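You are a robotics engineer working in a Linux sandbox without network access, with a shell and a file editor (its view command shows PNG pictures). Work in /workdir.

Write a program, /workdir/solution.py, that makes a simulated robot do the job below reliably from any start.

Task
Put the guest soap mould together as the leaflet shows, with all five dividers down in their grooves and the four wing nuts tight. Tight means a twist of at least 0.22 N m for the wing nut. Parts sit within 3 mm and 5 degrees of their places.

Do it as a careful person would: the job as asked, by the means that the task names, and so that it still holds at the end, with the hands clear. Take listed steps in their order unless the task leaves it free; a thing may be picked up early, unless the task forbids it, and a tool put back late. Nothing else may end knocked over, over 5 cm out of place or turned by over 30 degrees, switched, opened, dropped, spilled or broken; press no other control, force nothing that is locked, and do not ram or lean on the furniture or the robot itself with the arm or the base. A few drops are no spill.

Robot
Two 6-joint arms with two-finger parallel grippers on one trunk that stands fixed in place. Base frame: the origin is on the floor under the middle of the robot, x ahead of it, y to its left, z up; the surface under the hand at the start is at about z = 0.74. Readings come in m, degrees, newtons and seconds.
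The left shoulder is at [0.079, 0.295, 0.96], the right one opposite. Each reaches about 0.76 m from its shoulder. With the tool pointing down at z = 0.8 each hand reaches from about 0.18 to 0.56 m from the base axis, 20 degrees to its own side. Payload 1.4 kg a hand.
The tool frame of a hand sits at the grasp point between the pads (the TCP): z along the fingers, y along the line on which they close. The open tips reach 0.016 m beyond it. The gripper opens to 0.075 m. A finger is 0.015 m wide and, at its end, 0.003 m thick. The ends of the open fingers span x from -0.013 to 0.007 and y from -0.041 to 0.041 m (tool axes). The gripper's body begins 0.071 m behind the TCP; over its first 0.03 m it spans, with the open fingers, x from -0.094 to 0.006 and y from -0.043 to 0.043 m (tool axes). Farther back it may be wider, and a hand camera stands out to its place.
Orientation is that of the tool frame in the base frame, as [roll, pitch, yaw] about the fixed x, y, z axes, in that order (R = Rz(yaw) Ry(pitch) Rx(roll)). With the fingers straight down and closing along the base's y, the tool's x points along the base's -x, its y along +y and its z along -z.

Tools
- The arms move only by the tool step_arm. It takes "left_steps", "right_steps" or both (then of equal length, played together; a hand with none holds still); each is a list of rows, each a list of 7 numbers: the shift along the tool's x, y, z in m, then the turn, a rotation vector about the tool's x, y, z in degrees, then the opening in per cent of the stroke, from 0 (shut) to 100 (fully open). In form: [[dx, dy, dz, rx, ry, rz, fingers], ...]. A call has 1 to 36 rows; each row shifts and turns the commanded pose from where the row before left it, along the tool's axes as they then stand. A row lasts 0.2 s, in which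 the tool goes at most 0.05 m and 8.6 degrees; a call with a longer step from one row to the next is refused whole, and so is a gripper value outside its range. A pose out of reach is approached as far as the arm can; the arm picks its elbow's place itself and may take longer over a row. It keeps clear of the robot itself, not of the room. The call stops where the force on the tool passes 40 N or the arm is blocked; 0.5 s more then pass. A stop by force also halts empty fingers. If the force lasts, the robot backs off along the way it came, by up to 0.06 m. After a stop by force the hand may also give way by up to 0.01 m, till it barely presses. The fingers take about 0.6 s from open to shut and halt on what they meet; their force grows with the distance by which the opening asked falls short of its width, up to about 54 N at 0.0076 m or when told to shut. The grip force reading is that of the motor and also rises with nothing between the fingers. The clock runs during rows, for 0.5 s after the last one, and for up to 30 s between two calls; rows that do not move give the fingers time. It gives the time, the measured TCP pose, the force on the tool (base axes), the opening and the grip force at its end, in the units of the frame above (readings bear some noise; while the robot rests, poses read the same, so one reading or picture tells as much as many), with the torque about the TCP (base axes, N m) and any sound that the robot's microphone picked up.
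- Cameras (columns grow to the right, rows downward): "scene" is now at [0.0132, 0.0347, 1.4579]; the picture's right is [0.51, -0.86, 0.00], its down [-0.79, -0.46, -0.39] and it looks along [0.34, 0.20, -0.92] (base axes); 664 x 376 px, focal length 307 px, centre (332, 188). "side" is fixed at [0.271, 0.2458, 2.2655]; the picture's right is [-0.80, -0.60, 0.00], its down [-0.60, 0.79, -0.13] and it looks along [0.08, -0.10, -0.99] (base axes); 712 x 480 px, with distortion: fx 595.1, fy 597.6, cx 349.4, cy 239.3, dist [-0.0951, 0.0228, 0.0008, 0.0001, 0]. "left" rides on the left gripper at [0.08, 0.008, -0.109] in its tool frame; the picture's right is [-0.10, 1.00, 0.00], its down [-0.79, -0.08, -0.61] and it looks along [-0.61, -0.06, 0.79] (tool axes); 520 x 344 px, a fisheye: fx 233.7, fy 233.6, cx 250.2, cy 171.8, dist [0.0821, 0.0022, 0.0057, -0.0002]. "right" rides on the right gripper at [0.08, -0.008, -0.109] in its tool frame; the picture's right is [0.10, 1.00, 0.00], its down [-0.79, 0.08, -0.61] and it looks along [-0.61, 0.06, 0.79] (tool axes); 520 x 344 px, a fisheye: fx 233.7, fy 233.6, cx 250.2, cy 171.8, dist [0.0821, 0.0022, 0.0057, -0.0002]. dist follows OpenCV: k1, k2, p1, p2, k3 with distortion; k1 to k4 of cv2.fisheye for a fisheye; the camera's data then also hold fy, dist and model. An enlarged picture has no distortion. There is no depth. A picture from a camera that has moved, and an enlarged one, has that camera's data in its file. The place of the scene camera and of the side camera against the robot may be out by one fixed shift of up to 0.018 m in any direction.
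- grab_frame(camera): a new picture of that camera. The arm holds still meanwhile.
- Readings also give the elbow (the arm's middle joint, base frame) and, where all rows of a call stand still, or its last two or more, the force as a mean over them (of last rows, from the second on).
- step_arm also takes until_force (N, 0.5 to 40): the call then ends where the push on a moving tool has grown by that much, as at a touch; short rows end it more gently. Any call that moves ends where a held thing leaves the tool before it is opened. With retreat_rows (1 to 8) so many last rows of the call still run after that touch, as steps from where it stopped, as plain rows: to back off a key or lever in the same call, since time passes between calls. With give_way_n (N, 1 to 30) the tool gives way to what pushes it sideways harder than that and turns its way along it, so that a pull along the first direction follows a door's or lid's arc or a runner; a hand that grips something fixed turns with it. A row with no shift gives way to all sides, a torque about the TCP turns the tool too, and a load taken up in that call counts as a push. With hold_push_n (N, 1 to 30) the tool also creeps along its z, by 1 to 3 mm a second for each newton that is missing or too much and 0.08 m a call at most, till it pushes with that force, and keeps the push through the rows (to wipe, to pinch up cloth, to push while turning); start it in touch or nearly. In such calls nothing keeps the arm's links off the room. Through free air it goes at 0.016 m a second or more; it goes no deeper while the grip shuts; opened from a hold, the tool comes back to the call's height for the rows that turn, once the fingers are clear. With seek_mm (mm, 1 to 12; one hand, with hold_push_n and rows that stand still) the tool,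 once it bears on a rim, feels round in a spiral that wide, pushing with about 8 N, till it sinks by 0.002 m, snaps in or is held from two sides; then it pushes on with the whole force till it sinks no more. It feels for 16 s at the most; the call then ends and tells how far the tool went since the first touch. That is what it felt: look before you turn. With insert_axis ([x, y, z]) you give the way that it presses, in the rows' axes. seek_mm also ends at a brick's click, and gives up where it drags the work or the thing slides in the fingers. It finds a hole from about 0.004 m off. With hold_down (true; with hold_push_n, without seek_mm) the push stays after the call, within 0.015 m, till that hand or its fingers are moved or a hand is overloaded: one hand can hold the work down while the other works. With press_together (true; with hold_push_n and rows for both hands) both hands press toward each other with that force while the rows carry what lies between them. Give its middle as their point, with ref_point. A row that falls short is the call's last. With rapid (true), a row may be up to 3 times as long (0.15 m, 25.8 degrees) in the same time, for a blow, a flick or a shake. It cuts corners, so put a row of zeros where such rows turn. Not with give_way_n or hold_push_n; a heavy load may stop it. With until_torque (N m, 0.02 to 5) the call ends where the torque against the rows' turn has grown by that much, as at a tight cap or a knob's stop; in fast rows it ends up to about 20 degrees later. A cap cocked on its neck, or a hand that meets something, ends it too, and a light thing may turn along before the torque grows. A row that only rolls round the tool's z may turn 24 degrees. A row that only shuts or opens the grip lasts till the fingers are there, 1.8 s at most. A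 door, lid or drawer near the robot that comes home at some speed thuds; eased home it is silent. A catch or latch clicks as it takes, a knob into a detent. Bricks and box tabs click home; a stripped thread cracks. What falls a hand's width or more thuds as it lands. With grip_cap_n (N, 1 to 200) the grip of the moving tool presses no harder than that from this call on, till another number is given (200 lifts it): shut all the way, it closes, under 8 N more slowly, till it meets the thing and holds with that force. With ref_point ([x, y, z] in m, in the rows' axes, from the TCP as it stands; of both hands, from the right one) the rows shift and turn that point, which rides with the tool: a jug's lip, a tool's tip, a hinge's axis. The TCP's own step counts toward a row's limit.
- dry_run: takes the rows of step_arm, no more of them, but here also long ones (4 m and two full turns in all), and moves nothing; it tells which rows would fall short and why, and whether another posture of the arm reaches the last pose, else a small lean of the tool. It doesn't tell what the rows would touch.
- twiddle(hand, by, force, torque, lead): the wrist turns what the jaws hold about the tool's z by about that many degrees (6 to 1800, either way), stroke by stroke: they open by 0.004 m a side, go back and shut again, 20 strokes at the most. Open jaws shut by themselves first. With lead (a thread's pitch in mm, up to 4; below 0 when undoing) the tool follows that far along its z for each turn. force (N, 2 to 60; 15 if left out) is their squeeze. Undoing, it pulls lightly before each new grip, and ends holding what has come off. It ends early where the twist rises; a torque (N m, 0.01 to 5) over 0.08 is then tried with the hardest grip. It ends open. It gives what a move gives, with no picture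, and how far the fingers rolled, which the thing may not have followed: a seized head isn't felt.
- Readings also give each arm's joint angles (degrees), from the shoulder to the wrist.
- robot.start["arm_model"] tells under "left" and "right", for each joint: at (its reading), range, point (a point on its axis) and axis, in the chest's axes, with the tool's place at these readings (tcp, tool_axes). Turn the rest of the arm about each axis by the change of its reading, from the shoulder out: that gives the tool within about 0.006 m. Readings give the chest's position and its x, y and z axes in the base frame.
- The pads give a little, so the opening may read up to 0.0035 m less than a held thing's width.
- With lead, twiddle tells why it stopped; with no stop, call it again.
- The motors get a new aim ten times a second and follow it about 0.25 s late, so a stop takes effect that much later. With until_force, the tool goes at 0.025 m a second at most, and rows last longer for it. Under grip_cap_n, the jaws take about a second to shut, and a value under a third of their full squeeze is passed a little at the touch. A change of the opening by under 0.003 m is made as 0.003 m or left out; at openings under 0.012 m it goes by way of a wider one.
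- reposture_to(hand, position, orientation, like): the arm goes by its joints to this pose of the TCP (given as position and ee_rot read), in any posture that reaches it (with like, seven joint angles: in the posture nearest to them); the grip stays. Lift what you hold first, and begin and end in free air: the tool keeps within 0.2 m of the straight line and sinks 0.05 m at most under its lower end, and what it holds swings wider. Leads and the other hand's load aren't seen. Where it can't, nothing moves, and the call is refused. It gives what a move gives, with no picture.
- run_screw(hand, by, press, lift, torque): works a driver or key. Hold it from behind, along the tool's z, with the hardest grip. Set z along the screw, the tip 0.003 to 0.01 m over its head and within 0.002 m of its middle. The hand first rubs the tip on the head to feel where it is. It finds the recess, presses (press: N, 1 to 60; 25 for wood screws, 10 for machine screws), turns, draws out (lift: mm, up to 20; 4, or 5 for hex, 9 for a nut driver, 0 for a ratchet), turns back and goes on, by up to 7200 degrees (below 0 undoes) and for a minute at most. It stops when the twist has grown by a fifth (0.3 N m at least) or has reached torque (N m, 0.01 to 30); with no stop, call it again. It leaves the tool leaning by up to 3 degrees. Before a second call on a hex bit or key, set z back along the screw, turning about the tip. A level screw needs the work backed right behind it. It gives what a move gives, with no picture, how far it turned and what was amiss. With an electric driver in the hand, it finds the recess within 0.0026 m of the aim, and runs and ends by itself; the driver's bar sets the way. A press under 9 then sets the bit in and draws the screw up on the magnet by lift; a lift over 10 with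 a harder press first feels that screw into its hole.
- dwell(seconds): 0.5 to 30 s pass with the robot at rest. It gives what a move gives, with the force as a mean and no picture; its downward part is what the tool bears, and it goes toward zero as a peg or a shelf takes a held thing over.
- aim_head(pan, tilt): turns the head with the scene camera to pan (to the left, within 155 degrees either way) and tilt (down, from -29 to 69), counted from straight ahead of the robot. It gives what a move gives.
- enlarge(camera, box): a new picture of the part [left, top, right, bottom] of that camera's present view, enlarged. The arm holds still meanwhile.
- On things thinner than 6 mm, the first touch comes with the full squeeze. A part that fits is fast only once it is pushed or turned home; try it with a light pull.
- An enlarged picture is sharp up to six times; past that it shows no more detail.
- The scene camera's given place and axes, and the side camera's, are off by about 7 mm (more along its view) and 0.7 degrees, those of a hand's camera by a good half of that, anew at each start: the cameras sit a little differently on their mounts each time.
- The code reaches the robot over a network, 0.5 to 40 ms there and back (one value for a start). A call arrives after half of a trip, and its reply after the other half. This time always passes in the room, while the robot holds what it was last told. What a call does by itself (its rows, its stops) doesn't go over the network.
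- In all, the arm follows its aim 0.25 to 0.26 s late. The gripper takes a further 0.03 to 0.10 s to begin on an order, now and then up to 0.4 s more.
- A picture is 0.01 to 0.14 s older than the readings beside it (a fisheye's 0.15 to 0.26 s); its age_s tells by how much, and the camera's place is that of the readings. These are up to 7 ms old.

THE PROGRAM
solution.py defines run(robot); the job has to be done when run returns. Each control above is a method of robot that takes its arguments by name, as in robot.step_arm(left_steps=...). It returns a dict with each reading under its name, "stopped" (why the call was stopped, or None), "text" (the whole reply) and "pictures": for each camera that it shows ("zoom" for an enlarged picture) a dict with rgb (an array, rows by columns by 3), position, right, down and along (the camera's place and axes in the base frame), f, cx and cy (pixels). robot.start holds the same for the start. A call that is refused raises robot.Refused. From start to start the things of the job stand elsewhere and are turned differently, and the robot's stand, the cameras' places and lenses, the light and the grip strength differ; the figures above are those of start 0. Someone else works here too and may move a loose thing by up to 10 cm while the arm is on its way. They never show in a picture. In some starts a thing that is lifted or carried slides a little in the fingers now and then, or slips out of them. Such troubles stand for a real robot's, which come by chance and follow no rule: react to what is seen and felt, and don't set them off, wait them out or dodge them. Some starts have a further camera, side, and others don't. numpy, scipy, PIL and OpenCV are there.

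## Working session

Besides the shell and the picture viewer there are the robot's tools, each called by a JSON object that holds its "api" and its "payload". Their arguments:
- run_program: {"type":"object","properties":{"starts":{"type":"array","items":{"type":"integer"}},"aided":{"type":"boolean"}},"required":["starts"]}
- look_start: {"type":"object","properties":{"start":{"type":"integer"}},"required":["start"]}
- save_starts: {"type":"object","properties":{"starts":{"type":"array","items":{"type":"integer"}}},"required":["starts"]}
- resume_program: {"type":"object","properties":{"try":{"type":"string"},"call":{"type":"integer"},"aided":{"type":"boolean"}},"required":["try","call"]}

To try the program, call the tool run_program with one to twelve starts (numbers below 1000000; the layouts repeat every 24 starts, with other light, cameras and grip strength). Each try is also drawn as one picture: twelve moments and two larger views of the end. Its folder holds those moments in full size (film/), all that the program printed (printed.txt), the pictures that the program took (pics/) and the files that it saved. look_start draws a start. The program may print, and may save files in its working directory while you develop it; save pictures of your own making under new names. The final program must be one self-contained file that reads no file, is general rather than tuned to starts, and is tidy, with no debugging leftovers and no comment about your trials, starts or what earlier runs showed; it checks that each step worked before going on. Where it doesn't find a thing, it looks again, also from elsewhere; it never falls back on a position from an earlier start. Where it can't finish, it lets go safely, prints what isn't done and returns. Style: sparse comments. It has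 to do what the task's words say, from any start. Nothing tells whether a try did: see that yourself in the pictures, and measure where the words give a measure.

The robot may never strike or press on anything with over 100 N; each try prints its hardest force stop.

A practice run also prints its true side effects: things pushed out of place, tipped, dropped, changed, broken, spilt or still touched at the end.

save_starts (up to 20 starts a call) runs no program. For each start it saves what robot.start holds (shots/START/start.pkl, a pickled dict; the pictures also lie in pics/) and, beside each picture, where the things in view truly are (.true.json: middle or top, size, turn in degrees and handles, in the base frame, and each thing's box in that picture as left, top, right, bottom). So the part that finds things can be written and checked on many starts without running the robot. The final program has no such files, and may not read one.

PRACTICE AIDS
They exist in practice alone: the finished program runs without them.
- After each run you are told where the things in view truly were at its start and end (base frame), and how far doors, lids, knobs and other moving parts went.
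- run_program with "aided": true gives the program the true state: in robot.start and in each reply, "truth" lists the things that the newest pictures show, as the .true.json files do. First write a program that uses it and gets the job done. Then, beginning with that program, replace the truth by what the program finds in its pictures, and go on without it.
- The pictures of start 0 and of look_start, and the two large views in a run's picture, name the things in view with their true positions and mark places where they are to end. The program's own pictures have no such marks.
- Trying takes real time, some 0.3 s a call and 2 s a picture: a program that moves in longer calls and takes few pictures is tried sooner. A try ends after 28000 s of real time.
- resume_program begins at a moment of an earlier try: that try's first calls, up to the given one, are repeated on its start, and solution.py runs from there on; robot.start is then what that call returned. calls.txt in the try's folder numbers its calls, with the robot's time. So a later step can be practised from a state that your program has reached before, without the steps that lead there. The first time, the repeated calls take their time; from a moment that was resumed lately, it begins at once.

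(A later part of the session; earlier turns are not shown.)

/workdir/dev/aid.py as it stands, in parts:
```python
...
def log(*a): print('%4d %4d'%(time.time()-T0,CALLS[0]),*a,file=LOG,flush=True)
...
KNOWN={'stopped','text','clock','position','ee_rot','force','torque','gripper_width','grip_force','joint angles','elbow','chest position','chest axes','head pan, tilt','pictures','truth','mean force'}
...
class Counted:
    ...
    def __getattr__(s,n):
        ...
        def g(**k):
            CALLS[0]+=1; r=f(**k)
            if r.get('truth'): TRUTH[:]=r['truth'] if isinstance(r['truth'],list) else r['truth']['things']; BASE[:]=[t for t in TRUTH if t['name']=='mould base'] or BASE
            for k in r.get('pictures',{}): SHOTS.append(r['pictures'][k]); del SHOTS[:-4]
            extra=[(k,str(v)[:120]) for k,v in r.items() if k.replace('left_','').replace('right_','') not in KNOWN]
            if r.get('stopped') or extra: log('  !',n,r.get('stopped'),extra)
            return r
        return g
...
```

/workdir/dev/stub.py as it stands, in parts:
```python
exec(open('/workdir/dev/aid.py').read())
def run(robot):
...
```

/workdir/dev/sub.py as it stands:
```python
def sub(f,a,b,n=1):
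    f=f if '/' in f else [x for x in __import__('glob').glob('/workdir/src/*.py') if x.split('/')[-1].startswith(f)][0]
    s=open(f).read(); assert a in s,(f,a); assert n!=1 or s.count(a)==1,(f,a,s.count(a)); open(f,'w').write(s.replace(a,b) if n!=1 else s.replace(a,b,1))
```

```bash
cd /workdir; for s in 27 30 31 33; do echo == $s; grep -n "TROUBLE\|SLID\|  ! \|END\|Trace" runs/031_start$s/log.txt | grep -v "torque grew" | cut -c1-220; done; echo; grep -n -A70 "MOVE long>" runs/031_start27/log.txt | cut -c1-230 | head -120
```

```text
== 27
1:   2    1   ! step_arm None [("left joints allow a turn about the tool's z of", '[120.0, -120.0]'), ("right joints allow a turn about the tool's z of", '[120.0, -120.0]')]
2:   4    3   ! grab_frame None [('taken', '')]
3:   4    4   ! enlarge None [('2.98 times; it has an f, cx and cy of its own', '')]
4:   5    5   ! enlarge None [('2.98 times; it has an f, cx and cy of its own', '')]
5:   6    6   ! enlarge None [('2.98 times; it has an f, cx and cy of its own', '')]
6:   6    7   ! enlarge None [('2.98 times; it has an f, cx and cy of its own', '')]
7:   7    8   ! enlarge None [('2.98 times; it has an f, cx and cy of its own', '')]
8:   7    9   ! enlarge None [('2.98 times; it has an f, cx and cy of its own', '')]
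9:   8   10   ! enlarge None [('2.98 times; it has an f, cx and cy of its own', '')]
10:   9   11   ! enlarge None [('2.98 times; it has an f, cx and cy of its own', '')]
11:   9   12   ! enlarge None [('2.98 times; it has an f, cx and cy of its own', '')]
14:  63   13   ! step_arm None [("left joints allow a turn about the tool's z of", '[120.0, -120.0]')]
15:  65   14   ! grab_frame None [('taken', '')]
16:  66   15   ! enlarge None [('5.35 times; it has an f, cx and cy of its own', '')]
17:  67   16   ! enlarge None [('5.31 times; it has an f, cx and cy of its own', '')]
18:  68   17   ! grab_frame None [('taken', '')]
20:  72   18   ! step_arm None [("left joints allow a turn about the tool's z of", '[160.0, -80.0]')]
21:  73   19   ! grab_frame None [('taken', '')]
23:  76   20   ! step_arm None [("left joints allow a turn about the tool's z of", '[70.0, -170.0]')]
24:  77   21   ! grab_frame None [('taken', '')]
28: 150   22   ! step_arm None [("left joints allow a turn about the tool's z of", '[60.0, -180.0]')]
29: 151   23   ! grab_frame None [('taken', '')]
32: 153   24   ! step_arm None [("left joints allow a turn about the tool's z of", '[60.0, -180.0]')]
34: 153   25   ! step_arm None [("left joints allow a turn about the tool's z of", '[60.0, -180.0]')]
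35: 154   26   ! grab_frame None [('taken', '')]
38: 155   27   ! step_arm None [("left joints allow a turn about the tool's z of", '[60.0, -180.0]')]
39: 157   28   ! step_arm None [("left joints allow a turn about the tool's z of", '[60.0, -180.0]')]
41: 158   29   ! step_arm None [("left joints allow a turn about the tool's z of", '[60.0, -180.0]')]
43: 160   30   ! step_arm None [("left joints allow a turn about the tool's z of", '[60.0, -180.0]')]
44: 162   31   ! step_arm stopped in row 7 (left hand): the held thing left the tool; the commanded pose is now the measured one [("left joints allow a turn about the tool's z of", '[110.0, -130.0]'), ('stopped in row 7 
45: 162   31 TROUBLE the clamp bar slipped out
46: 162   32   ! step_arm None [("left joints allow a turn about the tool's z of", '[110.0, -130.0]')]
47: 164   33   ! step_arm None [("left joints allow a turn about the tool's z of", '[110.0, -130.0]')]
48: 168   34   ! step_arm None [("left joints allow a turn about the tool's z of", '[130.0, -120.0]')]
49: 169   35   ! grab_frame None [('taken', '')]
50: 170   36   ! enlarge None [('2.98 times; it has an f, cx and cy of its own', '')]
51: 170   37   ! enlarge None [('2.98 times; it has an f, cx and cy of its own', '')]
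52: 171   38   ! enlarge None [('2.98 times; it has an f, cx and cy of its own', '')]
53: 171   39   ! enlarge None [('2.98 times; it has an f, cx and cy of its own', '')]
54: 172   40   ! enlarge None [('2.98 times; it has an f, cx and cy of its own', '')]
55: 172   41   ! enlarge None [('2.98 times; it has an f, cx and cy of its own', '')]
56: 173   42   ! enlarge None [('2.98 times; it has an f, cx and cy of its own', '')]
57: 173   43   ! enlarge None [('2.98 times; it has an f, cx and cy of its own', '')]
58: 174   44   ! enlarge None [('2.98 times; it has an f, cx and cy of its own', '')]
64: 199   45   ! step_arm None [("right joints allow a turn about the tool's z of", '[120.0, -120.0]')]
65: 200   46   ! grab_frame None [('taken', '')]
66: 201   47   ! enlarge None [('5.29 times; it has an f, cx and cy of its own', '')]
67: 202   48   ! enlarge None [('5.37 times; it has an f, cx and cy of its own', '')]
68: 204   49   ! grab_frame None [('taken', '')]
70: 208   50   ! step_arm None [("right joints allow a turn about the tool's z of", '[170.0, -70.0]')]
71: 209   51   ! grab_frame None [('taken', '')]
73: 214   52   ! step_arm None [("right joints allow a turn about the tool's z of", '[80.0, -160.0]')]
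74: 215   53   ! grab_frame None [('taken', '')]
76: 220   54   ! step_arm None [("right joints allow a turn about the tool's z of", '[180.0, -50.0]')]
77: 221   55   ! grab_frame None [('taken', '')]
80: 223   56   ! step_arm None [("right joints allow a turn about the tool's z of", '[180.0, -60.0]')]
82: 224   57   ! step_arm None [("right joints allow a turn about the tool's z of", '[180.0, -60.0]')]
83: 225   58   ! grab_frame None [('taken', '')]
86: 226   59   ! step_arm None [("right joints allow a turn about the tool's z of", '[180.0, -60.0]')]
88: 227   60   ! step_arm None [("right joints allow a turn about the tool's z of", '[180.0, -60.0]')]
90: 228   61   ! step_arm None [("right joints allow a turn about the tool's z of", '[180.0, -50.0]')]
91: 233   62   ! step_arm None [("right joints allow a turn about the tool's z of", '[80.0, -160.0]')]
92: 234   63   ! step_arm None [("right joints allow a turn about the tool's z of", '[80.0, -160.0]')]
93: 235   64   ! grab_frame None [('taken', '')]
94: 236   65   ! enlarge None [('3.98 times; it has an f, cx and cy of its own', '')]
99: 239   66   ! step_arm None [("right joints allow a turn about the tool's z of", '[80.0, -160.0]')]
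101: 240   67   ! step_arm None [("right joints allow a turn about the tool's z of", '[90.0, -150.0]')]
102: 241   68   ! step_arm None [("right joints allow a turn about the tool's z of", '[90.0, -150.0]')]
104: 242   69   ! step_arm None [("right joints allow a turn about the tool's z of", '[90.0, -150.0]')]
105: 243   70   ! step_arm None [("right joints allow a turn about the tool's z of", '[90.0, -150.0]')]
108: 252   71   ! step_arm None [("right joints allow a turn about the tool's z of", '[120.0, -130.0]')]
109: 255   72   ! step_arm None [("left joints allow a turn about the tool's z of", '[40.0, -200.0]')]
110: 256   73   ! grab_frame None [('taken', '')]
113: 258   74   ! step_arm None [("left joints allow a turn about the tool's z of", '[40.0, -200.0]')]
115: 258   75   ! step_arm None [("left joints allow a turn about the tool's z of", '[40.0, -200.0]')]
116: 259   76   ! grab_frame None [('taken', '')]
119: 260   77   ! step_arm None [("left joints allow a turn about the tool's z of", '[40.0, -200.0]')]
121: 262   78   ! step_arm None [("left joints allow a turn about the tool's z of", '[40.0, -200.0]')]
123: 263   79   ! step_arm None [("left joints allow a turn about the tool's z of", '[40.0, -200.0]')]
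124: 267   80   ! step_arm None [("left joints allow a turn about the tool's z of", '[100.0, -140.0]')]
125: 268   81   ! step_arm None [("left joints allow a turn about the tool's z of", '[100.0, -140.0]')]
126: 269   82   ! grab_frame None [('taken', '')]
127: 270   83   ! enlarge None [('4.00 times; it has an f, cx and cy of its own', '')]
132: 272   84   ! step_arm None [("left joints allow a turn about the tool's z of", '[100.0, -140.0]')]
133: 274   85   ! step_arm None [("left joints allow a turn about the tool's z of", '[100.0, -140.0]')]
135: 275   86   ! step_arm None [("left joints allow a turn about the tool's z of", '[100.0, -140.0]')]
136: 276   87   ! step_arm None [("left joints allow a turn about the tool's z of", '[100.0, -140.0]')]
138: 277   88   ! step_arm None [("left joints allow a turn about the tool's z of", '[100.0, -140.0]')]
139: 277   89   ! step_arm None [("left joints allow a turn about the tool's z of", '[100.0, -140.0]')]
142: 290   90   ! step_arm None [("left joints allow a turn about the tool's z of", '[60.0, -180.0]')]
143: 292   91   ! grab_frame None [('taken', '')]
144: 292   92   ! enlarge None [('4.82 times; it has an f, cx and cy of its own', '')]
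148: 297   93   ! step_arm None [("left joints allow a turn about the tool's z of", '[70.0, -170.0]')]
150: 297   94   ! step_arm None [("left joints allow a turn about the tool's z of", '[70.0, -170.0]')]
151: 298   95   ! grab_frame None [('taken', '')]
152: 299   96   ! enlarge None [('4.97 times; it has an f, cx and cy of its own', '')]
156: 301   97   ! step_arm None [("left joints allow a turn about the tool's z of", '[70.0, -170.0]')]
158: 302   98   ! step_arm None [("left joints allow a turn about the tool's z of", '[70.0, -170.0]')]
160: 303   99   ! step_arm None [("left joints allow a turn about the tool's z of", '[70.0, -170.0]')]
161: 307  100   ! step_arm None [("left joints allow a turn about the tool's z of", '[20.0, -220.0]')]
162: 308  101   ! step_arm None [("left joints allow a turn about the tool's z of", '[20.0, -220.0]')]
163: 309  102   ! grab_frame None [('taken', '')]
164: 309  103   ! enlarge None [('5.04 times; it has an f, cx and cy of its own', '')]
169: 311  104   ! step_arm None [("left joints allow a turn about the tool's z of", '[20.0, -220.0]')]
171: 312  105   ! step_arm None [("left joints allow a turn about the tool's z of", '[20.0, -220.0]')]
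172: 313  106   ! step_arm None [("left joints allow a turn about the tool's z of", '[20.0, -220.0]')]
174: 314  107   ! step_arm None [("left joints allow a turn about the tool's z of", '[20.0, -220.0]')]
175: 314  108   ! step_arm None [("left joints allow a turn about the tool's z of", '[20.0, -220.0]')]
178: 330  109   ! step_arm None [("left joints allow a turn about the tool's z of", '[130.0, -120.0]')]
179: 333  110   ! step_arm None [("right joints allow a turn about the tool's z of", '[170.0, -60.0]')]
180: 334  111   ! grab_frame None [('taken', '')]
181: 335  112   ! enlarge None [('4.86 times; it has an f, cx and cy of its own', '')]
185: 338  113   ! step_arm None [("right joints allow a turn about the tool's z of", '[170.0, -70.0]')]
186: 339  114   ! step_arm None [("right joints allow a turn about the tool's z of", '[170.0, -70.0]')]
188: 340  115   ! grab_frame None [('taken', '')]
189: 341  116   ! enlarge None [('4.98 times; it has an f, cx and cy of its own', '')]
193: 343  117   ! step_arm None [("right joints allow a turn about the tool's z of", '[170.0, -70.0]')]
194: 345  118   ! step_arm None [("right joints allow a turn about the tool's z of", '[170.0, -70.0]')]
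196: 346  119   ! step_arm None [("right joints allow a turn about the tool's z of", '[170.0, -70.0]')]
198: 347  120   ! step_arm None [("right joints allow a turn about the tool's z of", '[170.0, -70.0]')]
199: 350  121   ! step_arm None [("right joints allow a turn about the tool's z of", '[100.0, -140.0]')]
200: 350  122   ! step_arm None [("right joints allow a turn about the tool's z of", '[100.0, -140.0]')]
201: 351  123   ! grab_frame None [('taken', '')]
202: 352  124   ! enlarge None [('5.06 times; it has an f, cx and cy of its own', '')]
207: 354  125   ! step_arm None [("right joints allow a turn about the tool's z of", '[100.0, -140.0]')]
209: 355  126   ! step_arm None [("right joints allow a turn about the tool's z of", '[100.0, -140.0]')]
210: 356  127   ! step_arm None [("right joints allow a turn about the tool's z of", '[100.0, -140.0]')]
212: 356  128   ! step_arm None [("right joints allow a turn about the tool's z of", '[100.0, -140.0]')]
213: 357  129   ! step_arm None [("right joints allow a turn about the tool's z of", '[100.0, -140.0]')]
215: 371  130   ! step_arm None [("right joints allow a turn about the tool's z of", '[120.0, -130.0]')]
216: 374  131   ! step_arm None [("left joints allow a turn about the tool's z of", '[120.0, -120.0]')]
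217: 375  132   ! grab_frame None [('taken', '')]
220: 376  133   ! step_arm None [("left joints allow a turn about the tool's z of", '[120.0, -120.0]')]
222: 377  134   ! step_arm None [("left joints allow a turn about the tool's z of", '[120.0, -120.0]')]
224: 377  135   ! step_arm None [("left joints allow a turn about the tool's z of", '[120.0, -120.0]')]
225: 380  136   ! step_arm None [("left joints allow a turn about the tool's z of", '[130.0, -110.0]')]
226: 381  137   ! step_arm None [("left joints allow a turn about the tool's z of", '[130.0, -110.0]')]
228: 383  138   ! step_arm None [("left joints allow a turn about the tool's z of", '[130.0, -110.0]')]
229: 384  139   ! step_arm None [("left joints allow a turn about the tool's z of", '[130.0, -110.0]')]
230: 384  140   ! step_arm None [("left joints allow a turn about the tool's z of", '[130.0, -110.0]')]
231: 385  141   ! step_arm None [("left joints allow a turn about the tool's z of", '[130.0, -110.0]')]
232: 386  142   ! grab_frame None [('taken', '')]
236: 401  143   ! step_arm None [("left joints allow a turn about the tool's z of", '[130.0, -110.0]')]
237: 402  144   ! grab_frame None [('taken', '')]
240: 403  145   ! step_arm None [("left joints allow a turn about the tool's z of", '[130.0, -110.0]')]
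242: 404  146   ! step_arm None [("left joints allow a turn about the tool's z of", '[130.0, -110.0]')]
244: 405  147   ! step_arm None [("left joints allow a turn about the tool's z of", '[130.0, -110.0]')]
245: 408  148   ! step_arm None [("left joints allow a turn about the tool's z of", '[140.0, -100.0]')]
246: 409  149   ! step_arm None [("left joints allow a turn about the tool's z of", '[140.0, -100.0]')]
248: 410  150   ! step_arm None [("left joints allow a turn about the tool's z of", '[140.0, -100.0]')]
249: 411  151   ! step_arm None [("left joints allow a turn about the tool's z of", '[140.0, -100.0]')]
250: 412  152   ! step_arm None [("left joints allow a turn about the tool's z of", '[140.0, -100.0]')]
251: 412  153   ! step_arm None [("left joints allow a turn about the tool's z of", '[140.0, -100.0]')]
252: 413  154   ! grab_frame None [('taken', '')]
256: 423  155   ! step_arm None [("left joints allow a turn about the tool's z of", '[140.0, -110.0]')]
257: 424  156   ! grab_frame None [('taken', '')]
260: 426  157   ! step_arm None [("left joints allow a turn about the tool's z of", '[140.0, -110.0]')]
262: 426  158   ! step_arm None [("left joints allow a turn about the tool's z of", '[140.0, -110.0]')]
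264: 427  159   ! step_arm None [("left joints allow a turn about the tool's z of", '[140.0, -110.0]')]
265: 429  160   ! step_arm None [("left joints allow a turn about the tool's z of", '[140.0, -100.0]')]
266: 430  161   ! step_arm None [("left joints allow a turn about the tool's z of", '[140.0, -100.0]')]
268: 432  162   ! step_arm None [("left joints allow a turn about the tool's z of", '[140.0, -100.0]')]
269: 433  163   ! step_arm None [("left joints allow a turn about the tool's z of", '[140.0, -100.0]')]
270: 433  164   ! step_arm None [("left joints allow a turn about the tool's z of", '[140.0, -100.0]')]
< truncated lines 167-2543 >
...wn', '')]
1287:1769  692   ! step_arm None [("left joints allow a turn about the tool's z of", '[110.0, -130.0]')]
1288:1775  693   ! step_arm None [("right joints allow a turn about the tool's z of", '[110.0, -120.0]')]
1289:1775  694   ! step_arm None [("right joints allow a turn about the tool's z of", '[110.0, -120.0]')]
1290:1776  695   ! step_arm None [("right joints allow a turn about the tool's z of", '[110.0, -120.0]')]
1291:1777  696   ! grab_frame None [('taken', '')]
1292:1777  697   ! enlarge None [('4.72 times; it has an f, cx and cy of its own', '')]
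1296:1782  698   ! step_arm None [("right joints allow a turn about the tool's z of", '[110.0, -120.0]')]
1297:1784  699   ! step_arm None [("right joints allow a turn about the tool's z of", '[110.0, -120.0]')]
1298:1786  700   ! step_arm None [("right joints allow a turn about the tool's z of", '[110.0, -120.0]')]
1300:1787  701   ! grab_frame None [('taken', '')]
1301:1788  702   ! enlarge None [('5.00 times; it has an f, cx and cy of its own', '')]
1305:1789  703   ! step_arm None [("right joints allow a turn about the tool's z of", '[110.0, -120.0]')]
1306:1791  704   ! step_arm None [("right joints allow a turn about the tool's z of", '[110.0, -120.0]')]
1307:1793  705   ! step_arm None [("right joints allow a turn about the tool's z of", '[110.0, -120.0]')]
1309:1795  706   ! step_arm None [("right joints allow a turn about the tool's z of", '[110.0, -120.0]')]
1311:1796  707   ! step_arm None [("right joints allow a turn about the tool's z of", '[110.0, -120.0]')]
1312:1806  708   ! step_arm None [("right joints allow a turn about the tool's z of", '[140.0, -100.0]')]
1313:1808  709   ! step_arm None [("right joints allow a turn about the tool's z of", '[140.0, -100.0]')]
1314:1809  710   ! grab_frame None [('taken', '')]
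1315:1809  711   ! enlarge None [('5.06 times; it has an f, cx and cy of its own', '')]
1320:1813  712   ! step_arm None [("right joints allow a turn about the tool's z of", '[140.0, -100.0]')]
1322:1815  713   ! step_arm None [("right joints allow a turn about the tool's z of", '[140.0, -100.0]')]
1323:1817  714   ! step_arm None [("right joints allow a turn about the tool's z of", '[140.0, -100.0]')]
1325:1819  715   ! step_arm None [("right joints allow a turn about the tool's z of", '[140.0, -100.0]')]
1326:1820  716   ! step_arm None [("right joints allow a turn about the tool's z of", '[140.0, -100.0]')]
1329:1830  717   ! step_arm None [("right joints allow a turn about the tool's z of", '[130.0, -120.0]')]
1330:1831  718   ! step_arm None [("right joints allow a turn about the tool's z of", '[120.0, -120.0]')]
1331:1839  719   ! step_arm None [("left joints allow a turn about the tool's z of", '[20.0, -30.0]')]
1332:1840  720   ! grab_frame None [('taken', '')]
1333:1841  721   ! enlarge None [('4.90 times; it has an f, cx and cy of its own', '')]
1337:1848  722   ! step_arm None [("left joints allow a turn about the tool's z of", '[20.0, -30.0]')]
1338:1851  723   ! step_arm None [("left joints allow a turn about the tool's z of", '[20.0, -30.0]')]
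1339:1853  724   ! step_arm None [("left joints allow a turn about the tool's z of", '[20.0, -30.0]')]
1341:1854  725   ! grab_frame None [('taken', '')]
1342:1855  726   ! enlarge None [('4.96 times; it has an f, cx and cy of its own', '')]
1346:1860  727   ! step_arm None [("left joints allow a turn about the tool's z of", '[20.0, -30.0]')]
1348:1862  728   ! step_arm None [("left joints allow a turn about the tool's z of", '[20.0, -30.0]')]
1350:1864  729   ! step_arm None [("left joints allow a turn about the tool's z of", '[20.0, -30.0]')]
1351:1872  730   ! step_arm None [("left joints allow a turn about the tool's z of", '[200.0, -50.0]')]
1352:1875  731   ! step_arm None [("left joints allow a turn about the tool's z of", '[200.0, -50.0]')]
1353:1876  732   ! grab_frame None [('taken', '')]
1354:1877  733   ! enlarge None [('5.03 times; it has an f, cx and cy of its own', '')]
1360:1881  734   ! step_arm None [("left joints allow a turn about the tool's z of", '[200.0, -50.0]')]
1362:1895  735   ! step_arm None [("left joints allow a turn about the tool's z of", '[200.0, -50.0]')]
1364:1910  736   ! step_arm None [("left joints allow a turn about the tool's z of", '[20.0, -230.0]')]
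1366:1914  737   ! step_arm None [("left joints allow a turn about the tool's z of", '[20.0, -230.0]')]
1368:1916  738   ! step_arm None [("left joints allow a turn about the tool's z of", '[20.0, -230.0]')]
1369:1919  739   ! step_arm None [("left joints allow a turn about the tool's z of", '[200.0, -50.0]')]
1370:1920  740   ! step_arm None [("left joints allow a turn about the tool's z of", '[200.0, -50.0]')]
1371:1921  741   ! grab_frame None [('taken', '')]
1373:1924  742   ! step_arm None [("left joints allow a turn about the tool's z of", '[200.0, -50.0]')]
1375:1930  743   ! step_arm None [("left joints allow a turn about the tool's z of", '[20.0, -230.0]')]
1377:1934  744   ! step_arm None [("left joints allow a turn about the tool's z of", '[200.0, -50.0]')]
1379:1939  745   ! step_arm None [("left joints allow a turn about the tool's z of", '[20.0, -230.0]')]
1381:1942  746   ! step_arm None [("left joints allow a turn about the tool's z of", '[200.0, -50.0]')]
1383:1947  747   ! step_arm None [("left joints allow a turn about the tool's z of", '[20.0, -230.0]')]
1385:1948  748   ! step_arm None [("left joints allow a turn about the tool's z of", '[200.0, -50.0]')]
1387:1953  749   ! step_arm None [("left joints allow a turn about the tool's z of", '[20.0, -230.0]')]
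1389:1955  750   ! step_arm None [("left joints allow a turn about the tool's z of", '[200.0, -50.0]')]
1390:1955  751   ! step_arm None [("left joints allow a turn about the tool's z of", '[200.0, -50.0]')]
1391:1956  752   ! grab_frame None [('taken', '')]
1394:1961  753   ! step_arm None [("left joints allow a turn about the tool's z of", '[20.0, -230.0]')]
1396:1963  754   ! step_arm None [("left joints allow a turn about the tool's z of", '[200.0, -50.0]')]
1398:1967  755   ! step_arm None [("left joints allow a turn about the tool's z of", '[20.0, -230.0]')]
1400:1969  756   ! step_arm None [("left joints allow a turn about the tool's z of", '[200.0, -50.0]')]
1402:1973  757   ! step_arm None [("left joints allow a turn about the tool's z of", '[20.0, -230.0]')]
1404:1974  758   ! step_arm None [("left joints allow a turn about the tool's z of", '[200.0, -50.0]')]
1406:1979  759   ! step_arm None [("left joints allow a turn about the tool's z of", '[20.0, -230.0]')]
1408:1981  760   ! step_arm None [("left joints allow a turn about the tool's z of", '[200.0, -50.0]')]
1409:1981  761   ! step_arm None [("left joints allow a turn about the tool's z of", '[200.0, -50.0]')]
1410:1982  762   ! grab_frame None [('taken', '')]
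1413:1988  763   ! step_arm None [("left joints allow a turn about the tool's z of", '[20.0, -230.0]')]
1415:1990  764   ! step_arm None [("left joints allow a turn about the tool's z of", '[200.0, -50.0]')]
1417:2000  765   ! step_arm None [("left joints allow a turn about the tool's z of", '[20.0, -230.0]')]
1419:2002  766   ! step_arm None [("left joints allow a turn about the tool's z of", '[200.0, -50.0]')]
1421:2018  767   ! step_arm None [("left joints allow a turn about the tool's z of", '[20.0, -230.0]')]
1423:2022  768   ! step_arm None [("left joints allow a turn about the tool's z of", '[200.0, -50.0]')]
1427:2034  770   ! step_arm None [("left joints allow a turn about the tool's z of", '[140.0, -100.0]')]
1429:2037  771   ! step_arm None [("left joints allow a turn about the tool's z of", '[140.0, -110.0]')]
1431:2040  772   ! step_arm None [("left joints allow a turn about the tool's z of", '[130.0, -110.0]')]
1433:2043  773   ! step_arm None [("left joints allow a turn about the tool's z of", '[130.0, -110.0]')]
1435:2047  774   ! step_arm None [("left joints allow a turn about the tool's z of", '[130.0, -120.0]')]
1437:2051  775   ! step_arm None [("left joints allow a turn about the tool's z of", '[130.0, -110.0]')]
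1438:2053  776   ! step_arm None [("left joints allow a turn about the tool's z of", '[130.0, -110.0]')]
1439:2054  777   ! step_arm None [("left joints allow a turn about the tool's z of", '[130.0, -110.0]')]
1440:2055  778   ! step_arm None [("left joints allow a turn about the tool's z of", '[130.0, -110.0]')]
1441:2056  779   ! grab_frame None [('taken', '')]
1442:2057  780   ! enlarge None [('4.93 times; it has an f, cx and cy of its own', '')]
1446:2064  781   ! step_arm None [("left joints allow a turn about the tool's z of", '[130.0, -110.0]')]
1447:2065  782   ! step_arm None [("left joints allow a turn about the tool's z of", '[130.0, -110.0]')]
1448:2071  783   ! step_arm None [("left joints allow a turn about the tool's z of", '[110.0, -130.0]')]
1449:2071  783 END {}

423: 590  252 MOVE long>1 l c0.0 dx0 l-10
424- 598  253   ! step_arm None [("left joints allow a turn about the tool's z of", '[80.0, -150.0]')]
425- 599  254   ! grab_frame None [('taken', '')]
426- 599  254   . fit45 l [-0.4  0.6  0.2 -0.1  0.  -0.2] ba:0.62/71 lo:0.92/195 lo:0.59/74 ba:0.59/36
427- 599  254   spot 0.92/195 across 0.85/100 0.96066517
428- 600  255   ! step_arm None [("left joints allow a turn about the tool's z of", '[90.0, -150.0]')]
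429- 600  255    reach [ 0.1  -1.34  0.01  0.01 -0.16  0.3 ] [ 0.1  -1.34  0.01  0.01 -0.16  0.3 ] [ 1.   1.7 -0.1]
430- 601  256   ! step_arm None [("left joints allow a turn about the tool's z of", '[90.0, -150.0]')]
431- 602  257   ! grab_frame None [('taken', '')]
432- 602  257   . fit46 l [ 0.2  0.2  0.1 -0.   0.  -0. ] ba:0.69/66 lo:0.91/169 lo:0.61/81 ba:0.56/33
433- 602  257   spot 0.91/169 across 0.82/73 0.8957215
434- 603  258   ! step_arm None [("left joints allow a turn about the tool's z of", '[90.0, -150.0]')]
435- 603  258    reach [ 1.82 -0.1  -0.22 -0.1   0.03 -0.1 ] [ 1.82 -0.1  -0.22 -0.1   0.03 -0.1 ] [0.4 0.2 0.2]
436- 604  259   ! step_arm None [("left joints allow a turn about the tool's z of", '[90.0, -150.0]')]
437- 604  259 took long [ 1.82 -0.   -0.22 -0.    0.03 -0.  ] width 0.0176 58.1
438- 606  260   ! step_arm None [("left joints allow a turn about the tool's z of", '[90.0, -150.0]')]
439- 612  261   ! step_arm None [("left joints allow a turn about the tool's z of", '[70.0, -170.0]')]
440- 615  262   ! step_arm None [("left joints allow a turn about the tool's z of", '[70.0, -170.0]')]
441- 616  263   ! grab_frame None [('taken', '')]
442- 617  264   ! enlarge None [('4.00 times; it has an f, cx and cy of its own', '')]
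443- 618  264   . fit47 l [-0.3 -0.4 -0.2 -0.1 -0.1  0.1] ye:0.80/68 lo:0.90/120 ba:1.00/57
444- 618  264   .    held change [-0.14  0.03  0.43 -0.08  0.29 -0.09] sd [0.15 0.16 0.32 0.23 0.32 0.07] 0.90/120
445- 618  264   study [0. 0. 0.] across 0.75/41
446- 618  264   TRUE-model long before [-1.4 -0.5 -0.8 -0.3 -0.4  0.   0.3] after [-1.3 -0.6 -1.3 -0.1 -1.4  0.   0.6]
447- 618  264   mould 0.00
448- 618  264 TROUBLE the mould is not where it was
449- 621  265   ! step_arm None [("left joints allow a turn about the tool's z of", '[70.0, -170.0]')]
450- 627  266   ! step_arm None [("left joints allow a turn about the tool's z of", '[130.0, -120.0]')]
451- 627  267   ! grab_frame None [('taken', '')]
452- 628  268   ! enlarge None [('2.98 times; it has an f, cx and cy of its own', '')]
453- 628  269   ! enlarge None [('2.98 times; it has an f, cx and cy of its own', '')]
454- 629  270   ! enlarge None [('2.98 times; it has an f, cx and cy of its own', '')]
455- 629  271   ! enlarge None [('2.98 times; it has an f, cx and cy of its own', '')]
456- 630  272   ! enlarge None [('2.98 times; it has an f, cx and cy of its own', '')]
457- 630  273   ! enlarge None [('2.98 times; it has an f, cx and cy of its own', '')]
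458- 631  274   ! enlarge None [('2.98 times; it has an f, cx and cy of its own', '')]
459- 631  275   ! enlarge None [('2.98 times; it has an f, cx and cy of its own', '')]
460- 632  276   ! enlarge None [('2.98 times; it has an f, cx and cy of its own', '')]
461- 633  276   review base 0.9950248756218906
462- 633  276   review rack 0.8705463182897862
463- 639  276 STOCK [] [('long', [0.472, 0.407]), ('short', [0.377, 0.498]), ('short', [0.283, 0.402]), ('bar', [0.32, -0.091]), ('bar', [0.515, 0.466]), ('nut', [0.292, -0.148]), ('nut', [0.35, 0.347]), ('nut', [0.369, -0.159]), 
464- 652  277   ! step_arm None [("left joints allow a turn about the tool's z of", '[70.0, -170.0]')]
465- 655  278   ! step_arm None [("left joints allow a turn about the tool's z of", '[70.0, -170.0]')]
466- 656  279   ! grab_frame None [('taken', '')]
467- 657  280   ! enlarge None [('4.01 times; it has an f, cx and cy of its own', '')]
468- 658  280   . fit48 l [ 0.   0.2 -0.2 -0.  -0.  -0. ] ye:0.81/70 lo:0.90/118 ba:1.00/55
469- 658  280   .    held change [ 0.   -0.01  0.08 -0.03 -0.09 -0.  ] sd [0.15 0.17 0.33 0.23 0.31 0.07] 0.90/118
470- 658  280   study [0. 0. 0.] across 0.75/40
471- 658  280   TRUE-model long before [ 0.2 -0.8 -1.  -0.7 -1.3  0.   0.4] after [ 0.2 -0.8 -1.1 -0.9 -1.2  0.   0.4]
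472- 658  280   mould 0.00
473- 658  280 TROUBLE the mould is not where it was
474- 659  281   ! grab_frame None [('taken', '')]
475- 660  282   ! enlarge None [('2.98 times; it has an f, cx and cy of its own', '')]
476- 660  283   ! enlarge None [('2.98 times; it has an f, cx and cy of its own', '')]
477- 661  284   ! enlarge None [('2.98 times; it has an f, cx and cy of its own', '')]
478- 661  285   ! enlarge None [('2.98 times; it has an f, cx and cy of its own', '')]
479- 662  286   ! enlarge None [('2.98 times; it has an f, cx and cy of its own', '')]
480- 662  287   ! enlarge None [('2.98 times; it has an f, cx and cy of its own', '')]
481- 663  288   ! enlarge None [('2.98 times; it has an f, cx and cy of its own', '')]
482- 663  289   ! enlarge None [('2.98 times; it has an f, cx and cy of its own', '')]
483- 664  290   ! enlarge None [('2.98 times; it has an f, cx and cy of its own', '')]
484- 664  290   review base 0.9869281045751634
485- 664  290   review rack 0.8729216152019003
486- 671  290 STOCK ['long', 'bar', 'nut'] [('short', [0.283, 0.402]), ('short', [0.305, 0.188]), ('bar', [0.32, -0.091]), ('nut', [0.292, -0.148]), ('nut', [0.369, -0.159]), ('nut', [0.426, -0.15])]
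487- 678  292   ! grab_frame None [('taken', '')]
488- 678  293   ! enlarge None [('2.98 times; it has an f, cx and cy of its own', '')]
489- 679  294   ! enlarge None [('2.98 times; it has an f, cx and cy of its own', '')]
490- 680  295   ! enlarge None [('2.98 times; it has an f, cx and cy of its own', '')]
491- 680  296   ! enlarge None [('2.98 times; it has an f, cx and cy of its own', '')]
492- 681  297   ! enlarge None [('2.98 times; it has an f, cx and cy of its own', '')]
493- 681  298   ! enlarge None [('2.98 times; it has an f, cx and cy of its own', '')]
```

```bash
cd /workdir; python3 - <<'EOF'
exec(open('/workdir/dev/sub.py').read())
sub('/workdir/dev/aid.py',"""            extra=[(k,str(v)[:120]) for k,v in r.items() if k.replace('left_','').replace('right_','') not in KNOWN]
            if r.get('stopped') or extra: log('  !',n,r.get('stopped'),extra)
""","""            if r.get('stopped') and 'torque grew' not in r['stopped']: log('  !',n,r['stopped'][:150])
            if 'sound' in r.get('text','').lower() or 'heard' in r.get('text','').lower(): log('  ! sound',[l for l in r['text'].split('\\n') if 'sound' in l.lower() or 'heard' in l.lower()])
""")
EOF
for s in 27 30 31 33; do grep -v "  ! [a-z_]* None" runs/031_start$s/log.txt | cut -c1-260 > /tmp/l; cp /tmp/l runs/031_start$s/log.txt; echo == $s; grep -n "TROUBLE\|SLID\|END\|Trace" /tmp/l | cut -c1-160 | head -20; done; ls runs/031_start27 | head -5
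```

```text
== 27
16: 162   31 TROUBLE the clamp bar slipped out
111: 436  166 TROUBLE the base did not follow
186: 618  264 TROUBLE the mould is not where it was
195: 658  280 TROUBLE the mould is not where it was
208: 728  323 TROUBLE the way is blocked
221: 808  367 TROUBLE the way is blocked
234: 896  411 TROUBLE the way is blocked
235: 897  411 END {'long': 2, 'short': 2, 'yellow': 2, 'blue': 3, 'bar': 2, 'nut': 4}
== 30
114: 432  154 TROUBLE the mould is not where it was
123: 471  170 TROUBLE the mould is not where it was
167: 593  249 TROUBLE a long wall is missing
180: 638  275   SLID [ 3.32  0.   -4.24 -0.   -4.   -0.  ]
483:1420  600 TROUBLE the way is blocked
642:2081  796 END {}
== 31
579:1698  654 END {}
== 33
124: 475  184   SLID [ 1.69  0.   -3.34 -0.   -2.   -0.  ]
671:2071  783 END {}
calls.txt
cp108.pkl
cp12.pkl
cp129.pkl
cp142.pkl
```

View /workdir/runs/031_start27/fit047.jpg

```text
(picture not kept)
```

```bash
cd /workdir; sed -n '176,200p;474,490p' runs/031_start30/log.txt | cut -c1-200; echo; sed -n '120,142p' runs/031_start33/log.txt | cut -c1-200; echo; sed -n '10,20p;98,112p' runs/031_start27/log.txt | cut -c1-200
```

```text
 625  268   . fit40 l [-1.4 -0.6 -0.2 -0.  -0.1  0.1] lo:0.82/150 sh:0.73/54 sh:0.80/66 ba:0.97/68 ba:0.73/108
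 625  268   spot 0.82/150 across 0.68/40 0.934504
 626  269    reach [ 0.45 -0.87  0.19 -0.   -0.1   0.1 ] [ 0.45 -0.87  0.19 -0.   -0.1   0.1 ] [-1.6 -0.8  0.3]
 627  270 took long [ 0.45 -0.    0.19 -0.   -0.1   0.  ] width 0.0178 54.7
 638  275   SLID [ 3.32  0.   -4.24 -0.   -4.   -0.  ]
 639  275   . fit41 l [-0.  -0.1  1.  -0.  -0.1  0. ] ba:0.96/82 lo:0.66/205 ra:0.93/39 ye:0.70/37 ye:0.49/19 lo:0.86/108 sh:0.68/93
 639  275   .    held change [-0.9   0.23  0.97 -0.26  1.14 -0.15] sd [0.37 0.22 0.56 0.3  0.47 0.11] 0.86/108
 639  275   study [ 3.32 -4.24 -4.  ] across 0.43/18
 639  275   TRUE-model long before [0.6 0.5 0.4 0.8 1.  0.  0.4] after [-0.5  0.2  3.8  9.5 -1.   0.   2.7]
 639  275   mould 0.73
 641  276   above [ 0.4   0.38  0.24 72.32 72.04]
 643  277   pressed [-0.95  0.45 -0.03 59.74 62.1 ] [ 0.5 -0.1 -0.6]
 644  278   down [-1.44  0.73  0.93 50.48 51.28] [ 0.2 -0.1 -1.2]
 646  279   down [-0.65  1.11  1.01 36.36 36.76] [ 0.2  0.2 -0.4]
 648  280   down [-1.36  0.59  0.48 21.42 22.89] [ 0.4 -1.  -0.9]
 653  282   down [-1.16  0.61  0.13  7.78  9.37] [-0.2 -0.2 -0.4]
 658  284   down [-1.47  0.07  0.82 -0.03  2.08] [1.2 0.2 0.1]
 662  286   down [-2.05  0.03  0.92 -1.45  1.5 ] [-0.9  1.  -0.2]
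 666  291   . fit42 l [-0.7 -0.2  0.9 -0.1 -0.   0.1] ba:0.91/75 lo:0.56/165 ra:0.97/30 ye:0.85/39 ye:0.28/7 lo:0.86/174 sh:0.74/86
 667  291   . fit43 l [-0.  -0.   0.1 -0.   0.  -0. ] ba:0.93/76 lo:0.56/165 ra:0.97/30 ye:0.83/39 ye:0.28/7 lo:0.85/171 sh:0.73/85
 667  291   placed long [-0.42  0.1  -0.17 -0.22  0.28  0.23] [ 0.44 -0.77] 0.85/171 across 0.80/53
 667  291   TRUE-placed [ 0.8 -0.   1.2  1.9  0.3  0.   0.4]
 667  291 checkpoint
 668  291 MOVE short>1 l c0.0 dx12 l-10
 673  293   . fit44 l [-0.2 -0.9  0.1 -0.1 -0.1  0.1] lo:0.48/44 sh:0.86/105 ba:0.99/122 ba:0.95/54
1410  593   . fit100 l [ 0.2  0.  -1.3 -0.3  0.1 -0. ] ra:0.77/98 ba:0.90/121 nu:0.83/106 nu:0.75/91 nu:0.77/94
1411  593   . fit101 l [ 0.1 -0.  -0.1 -0.  -0.  -0. ] ra:0.77/99 ba:0.87/118 nu:0.83/106 nu:0.76/93 nu:0.76/90
1411  593   spot nut 0.76/93
1413  594    reach [ 0.14  1.28 -1.04 -0.16 -0.1  -0.01] [ 0.14  1.28 -1.04 -0.16 -0.1  -0.01] [-0.1  0.6  1.2]
1415  597   . fit102 l [-0.   0.1 -0.3 -0.2 -0.1  0.1] ra:0.93/100 ba:0.90/107 nu:0.54/63 nu:0.85/99 nu:0.90/54 nu:0.67/44
1416  597   . fit103 l [ 0. -0. -0. -0. -0. -0.] ra:0.93/100 ba:0.89/106 nu:0.54/63 nu:0.83/96 nu:0.85/51 nu:0.66/46
1416  597   spot nut 0.85/51
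1417  598    reach [ 1.04  0.93 -0.21 -0.05  0.03 -0.2 ] [ 1.04  0.93 -0.21 -0.05  0.03 -0.2 ] [ 0.7 -1.   0.4]
1418  599 took nut [ 1.04  0.   -0.21 -0.    0.03 -0.  ] width 0.0137 53.9
1420  600 TROUBLE the way is blocked
1435  613   review base 0.7316890881913304
1435  613   review rack 0.9659090909090909
1438  613 STOCK [] [('nut', [0.332, -0.099]), ('nut', [0.37, -0.098])]
1451  617   . fit104 l [-0.3  0.3 -0.4  0.2 -0.   0.1] ba:1.00/36 lo:0.72/71 ra:0.95/167 ye:0.88/93 ye:0.95/106 bl:0.81/50 bl:0.52/23 bl:0.36/13 lo:0.92/144 sh:0.35/7 ba:0.84/98 ba:0.89/77 nu:0.95/181
1451  617   .    held change [-0.24  0.04  1.02 -0.04  0.24 -2.79] sd [0.5  0.09 0.51 0.34 0.52 0.25] 0.95/181
1451  617   study [-0.5  1.   0. ] across 0.91/265
1451  617   TRUE-model nut before [ 0.4 -0.4  2.2  1.6  1.5  1.   0.4] after [ 0.6 -0.4  1.2  0.6  0.5  1.   0.4]

 464  177   . fit33 l [-1.5  0.8 -1.9 -0.1 -0.1 -0.2] ba:0.98/51 lo:0.71/134 lo:0.69/89 sh:1.00/84
 464  177   spot 0.71/134 across 0.47/38 0.8955609
 465  178    reach [-0.55 -0.3  -1.76  0.16  0.02  0.23] [-0.55 -0.3  -1.76  0.16  0.02  0.23] [-0.6  0.2  0.7]
 466  179 took long [-0.55 -0.   -1.76  0.    0.02  0.  ] width 0.0176 59.8
 475  184   SLID [ 1.69  0.   -3.34 -0.   -2.   -0.  ]
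 476  184   . fit34 l [-0.7  0.1  0.2 -0.  -0.   0.1] ba:1.00/79 lo:0.83/119 ra:1.00/30 ye:0.83/40 ye:0.63/29
 476  184   .    held change [-1.41  0.67 -0.88  0.46  1.46  0.4 ] sd [0.58 0.11 0.58 0.24 0.61 0.12] 0.83/119
 476  184   study [ 1.69 -3.34 -2.  ] across 0.68/28
 476  184   TRUE-model long before [ 1.9  0.2 -3.6 -5.5 -2.7  1.   0.4] after [ 1.8 -0.3  0.6 -0.1  0.4  1.   1. ]
 476  184   mould 1.00
 477  185   above [-0.01  0.37  0.28 71.18 71.4 ]
 479  186   pressed [ 0.39  0.48  0.49 59.98 59.59] [-0.2  0.  -0.2]
 480  187   down [-1.    1.09  1.06 49.05 49.19] [-0.5  0.6  0. ]
 482  188   down [-0.17  0.67  0.8  33.73 34.08] [ 0.2  0.3 -0.6]
 483  189   down [-0.3   0.38  0.82 19.8  19.12] [ 0.  -0.8  0.2]
 484  190   down [0.31 0.9  1.17 4.5  4.4 ] [-2.2  1.7 -0.3]
 487  192   down [-0.48  0.98  1.34 -0.21 -0.28] [-1.4  1.1 -0.7]
 491  197   . fit35 l [-0.1  0.4  0.4  0.   0.1  0. ] ba:0.80/39 lo:0.82/142 ra:0.95/19 ye:0.95/69 ye:0.82/18
 491  197   . fit36 l [-0.   0.   0.1  0.   0.   0. ] ba:0.79/38 lo:0.82/142 ra:0.95/19 ye:0.95/70 ye:0.41/9
 491  197   placed long [ 0.43  0.06 -0.41 -0.39  0.59 -0.  ] [ 0.84 -1.65] 0.82/142 across 0.77/44
 491  197   TRUE-placed [ 1.3 -0.   1.4  2.7  0.1  0.   0.7]
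 491  197 checkpoint
 493  197 MOVE long RELAY l c3.1 dx0 l-10

 153   24    reach [ 2.09 -2.36  1.06  0.34  0.33 -0.01] [ 2.09 -2.36  1.06  0.34  0.33 -0.01] [-0.6  0.   0.5]
 154   26   . fit5 l [-0.9 -1.2  0.  -0.   0.1  0.2] ba:0.67/56 ba:0.84/114 ba:0.95/117
 154   26   spot 0.84/114 across 0.93/64 False
 157   28    reach [ 1.3  -2.66  0.01  0.51  0.48  0.02] [-0.15 -0.34 -0.03  0.04  0.16 -0.15] [ 0.4 -0.2 -0.6]
 158   29 took bar [-0.15 -0.   -0.03  0.    0.16 -0.  ] width 0.029 58.2
 162   31   ! step_arm stopped in row 7 (left hand): the held thing left the tool; the commanded pose is now the measured one [("left joints allow a turn about the tool's z of", '[110.0, -130.0]'), ('
 162   31 TROUBLE the clamp bar slipped out
 176   44   review base 0.94
 176   44   review rack 0.875
 187   44 STOCK [] [('long', [0.494, 0.356]), ('long', [0.472, 0.407]), ('short', [0.377, 0.498]), ('short', [0.283, 0.402]), ('bar', [0.303, 0.123]), ('bar', [0.357, 0.184]), ('nut', [0.291, -0.149])
 187   44 checkpoint
 403  145    reach [ 0.16  0.7   1.04 -0.03 -0.2   0.01] [ 0.16  0.7   1.04 -0.03 -0.2   0.01] [ 0.   0.8 -0.3]
 404  146    reach [ 0.71 -0.56  1.38  0.19  0.06  0.1 ] [ 0.71 -0.56  1.38  0.19  0.06  0.1 ] [0.  1.4 0.4]
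 409  149 dragged [-87.37 -21.6    0.05] [-62.39 -26.23   0.42] width 0.005 force [ 5.6   0.36 -0.42]
 414  154   . fit28 l [-0.4 -0.2  0.3 -0.1  0.1 -0. ] ba:0.49/91 lo:0.64/135 lo:0.62/189 sh:0.81/142 sh:0.79/126
 414  154    base off model [ 3.75 -7.57  0.    0.    0.03  3.78] 0.4918918918918919
 414  154 checkpoint
 425  156   . fit29 l [-0.  -0.4 -0.2  0.2  0.   0.1] ba:0.90/154 lo:0.70/100 lo:0.63/184 sh:0.79/140 sh:0.78/130
 425  156   spot 0.90/154 across 0.67/134 False
 426  157    reach [ 0.15  0.3   2.52 -0.38  0.25 -0.02] [ 0.15  0.3   2.52 -0.38  0.25 -0.02] [1.1 0.5 0.7]
 427  158    reach [ 0.46 -0.38  0.7  -0.1  -0.09  0.03] [ 0.46 -0.38  0.7  -0.1  -0.09  0.03] [ 1.  -0.3  0.2]
 430  161 dragged [-49.76  -4.91   0.03] [-26.58  -9.55   0.05] width 0.005 force [ 5.48  0.02 -0.74]
 436  166   . fit30 l [ 0.  -0.2  0.4 -0.   0.  -0. ] ba:0.44/79 lo:0.60/120 lo:0.61/180 sh:0.76/133 sh:0.81/139
 436  166    base off model [ 2.27 -0.05  0.    0.01  0.03  0.98] 0.4388888888888889
 436  166 TROUBLE the base did not follow
 446  179   review base 0.9850746268656716
```

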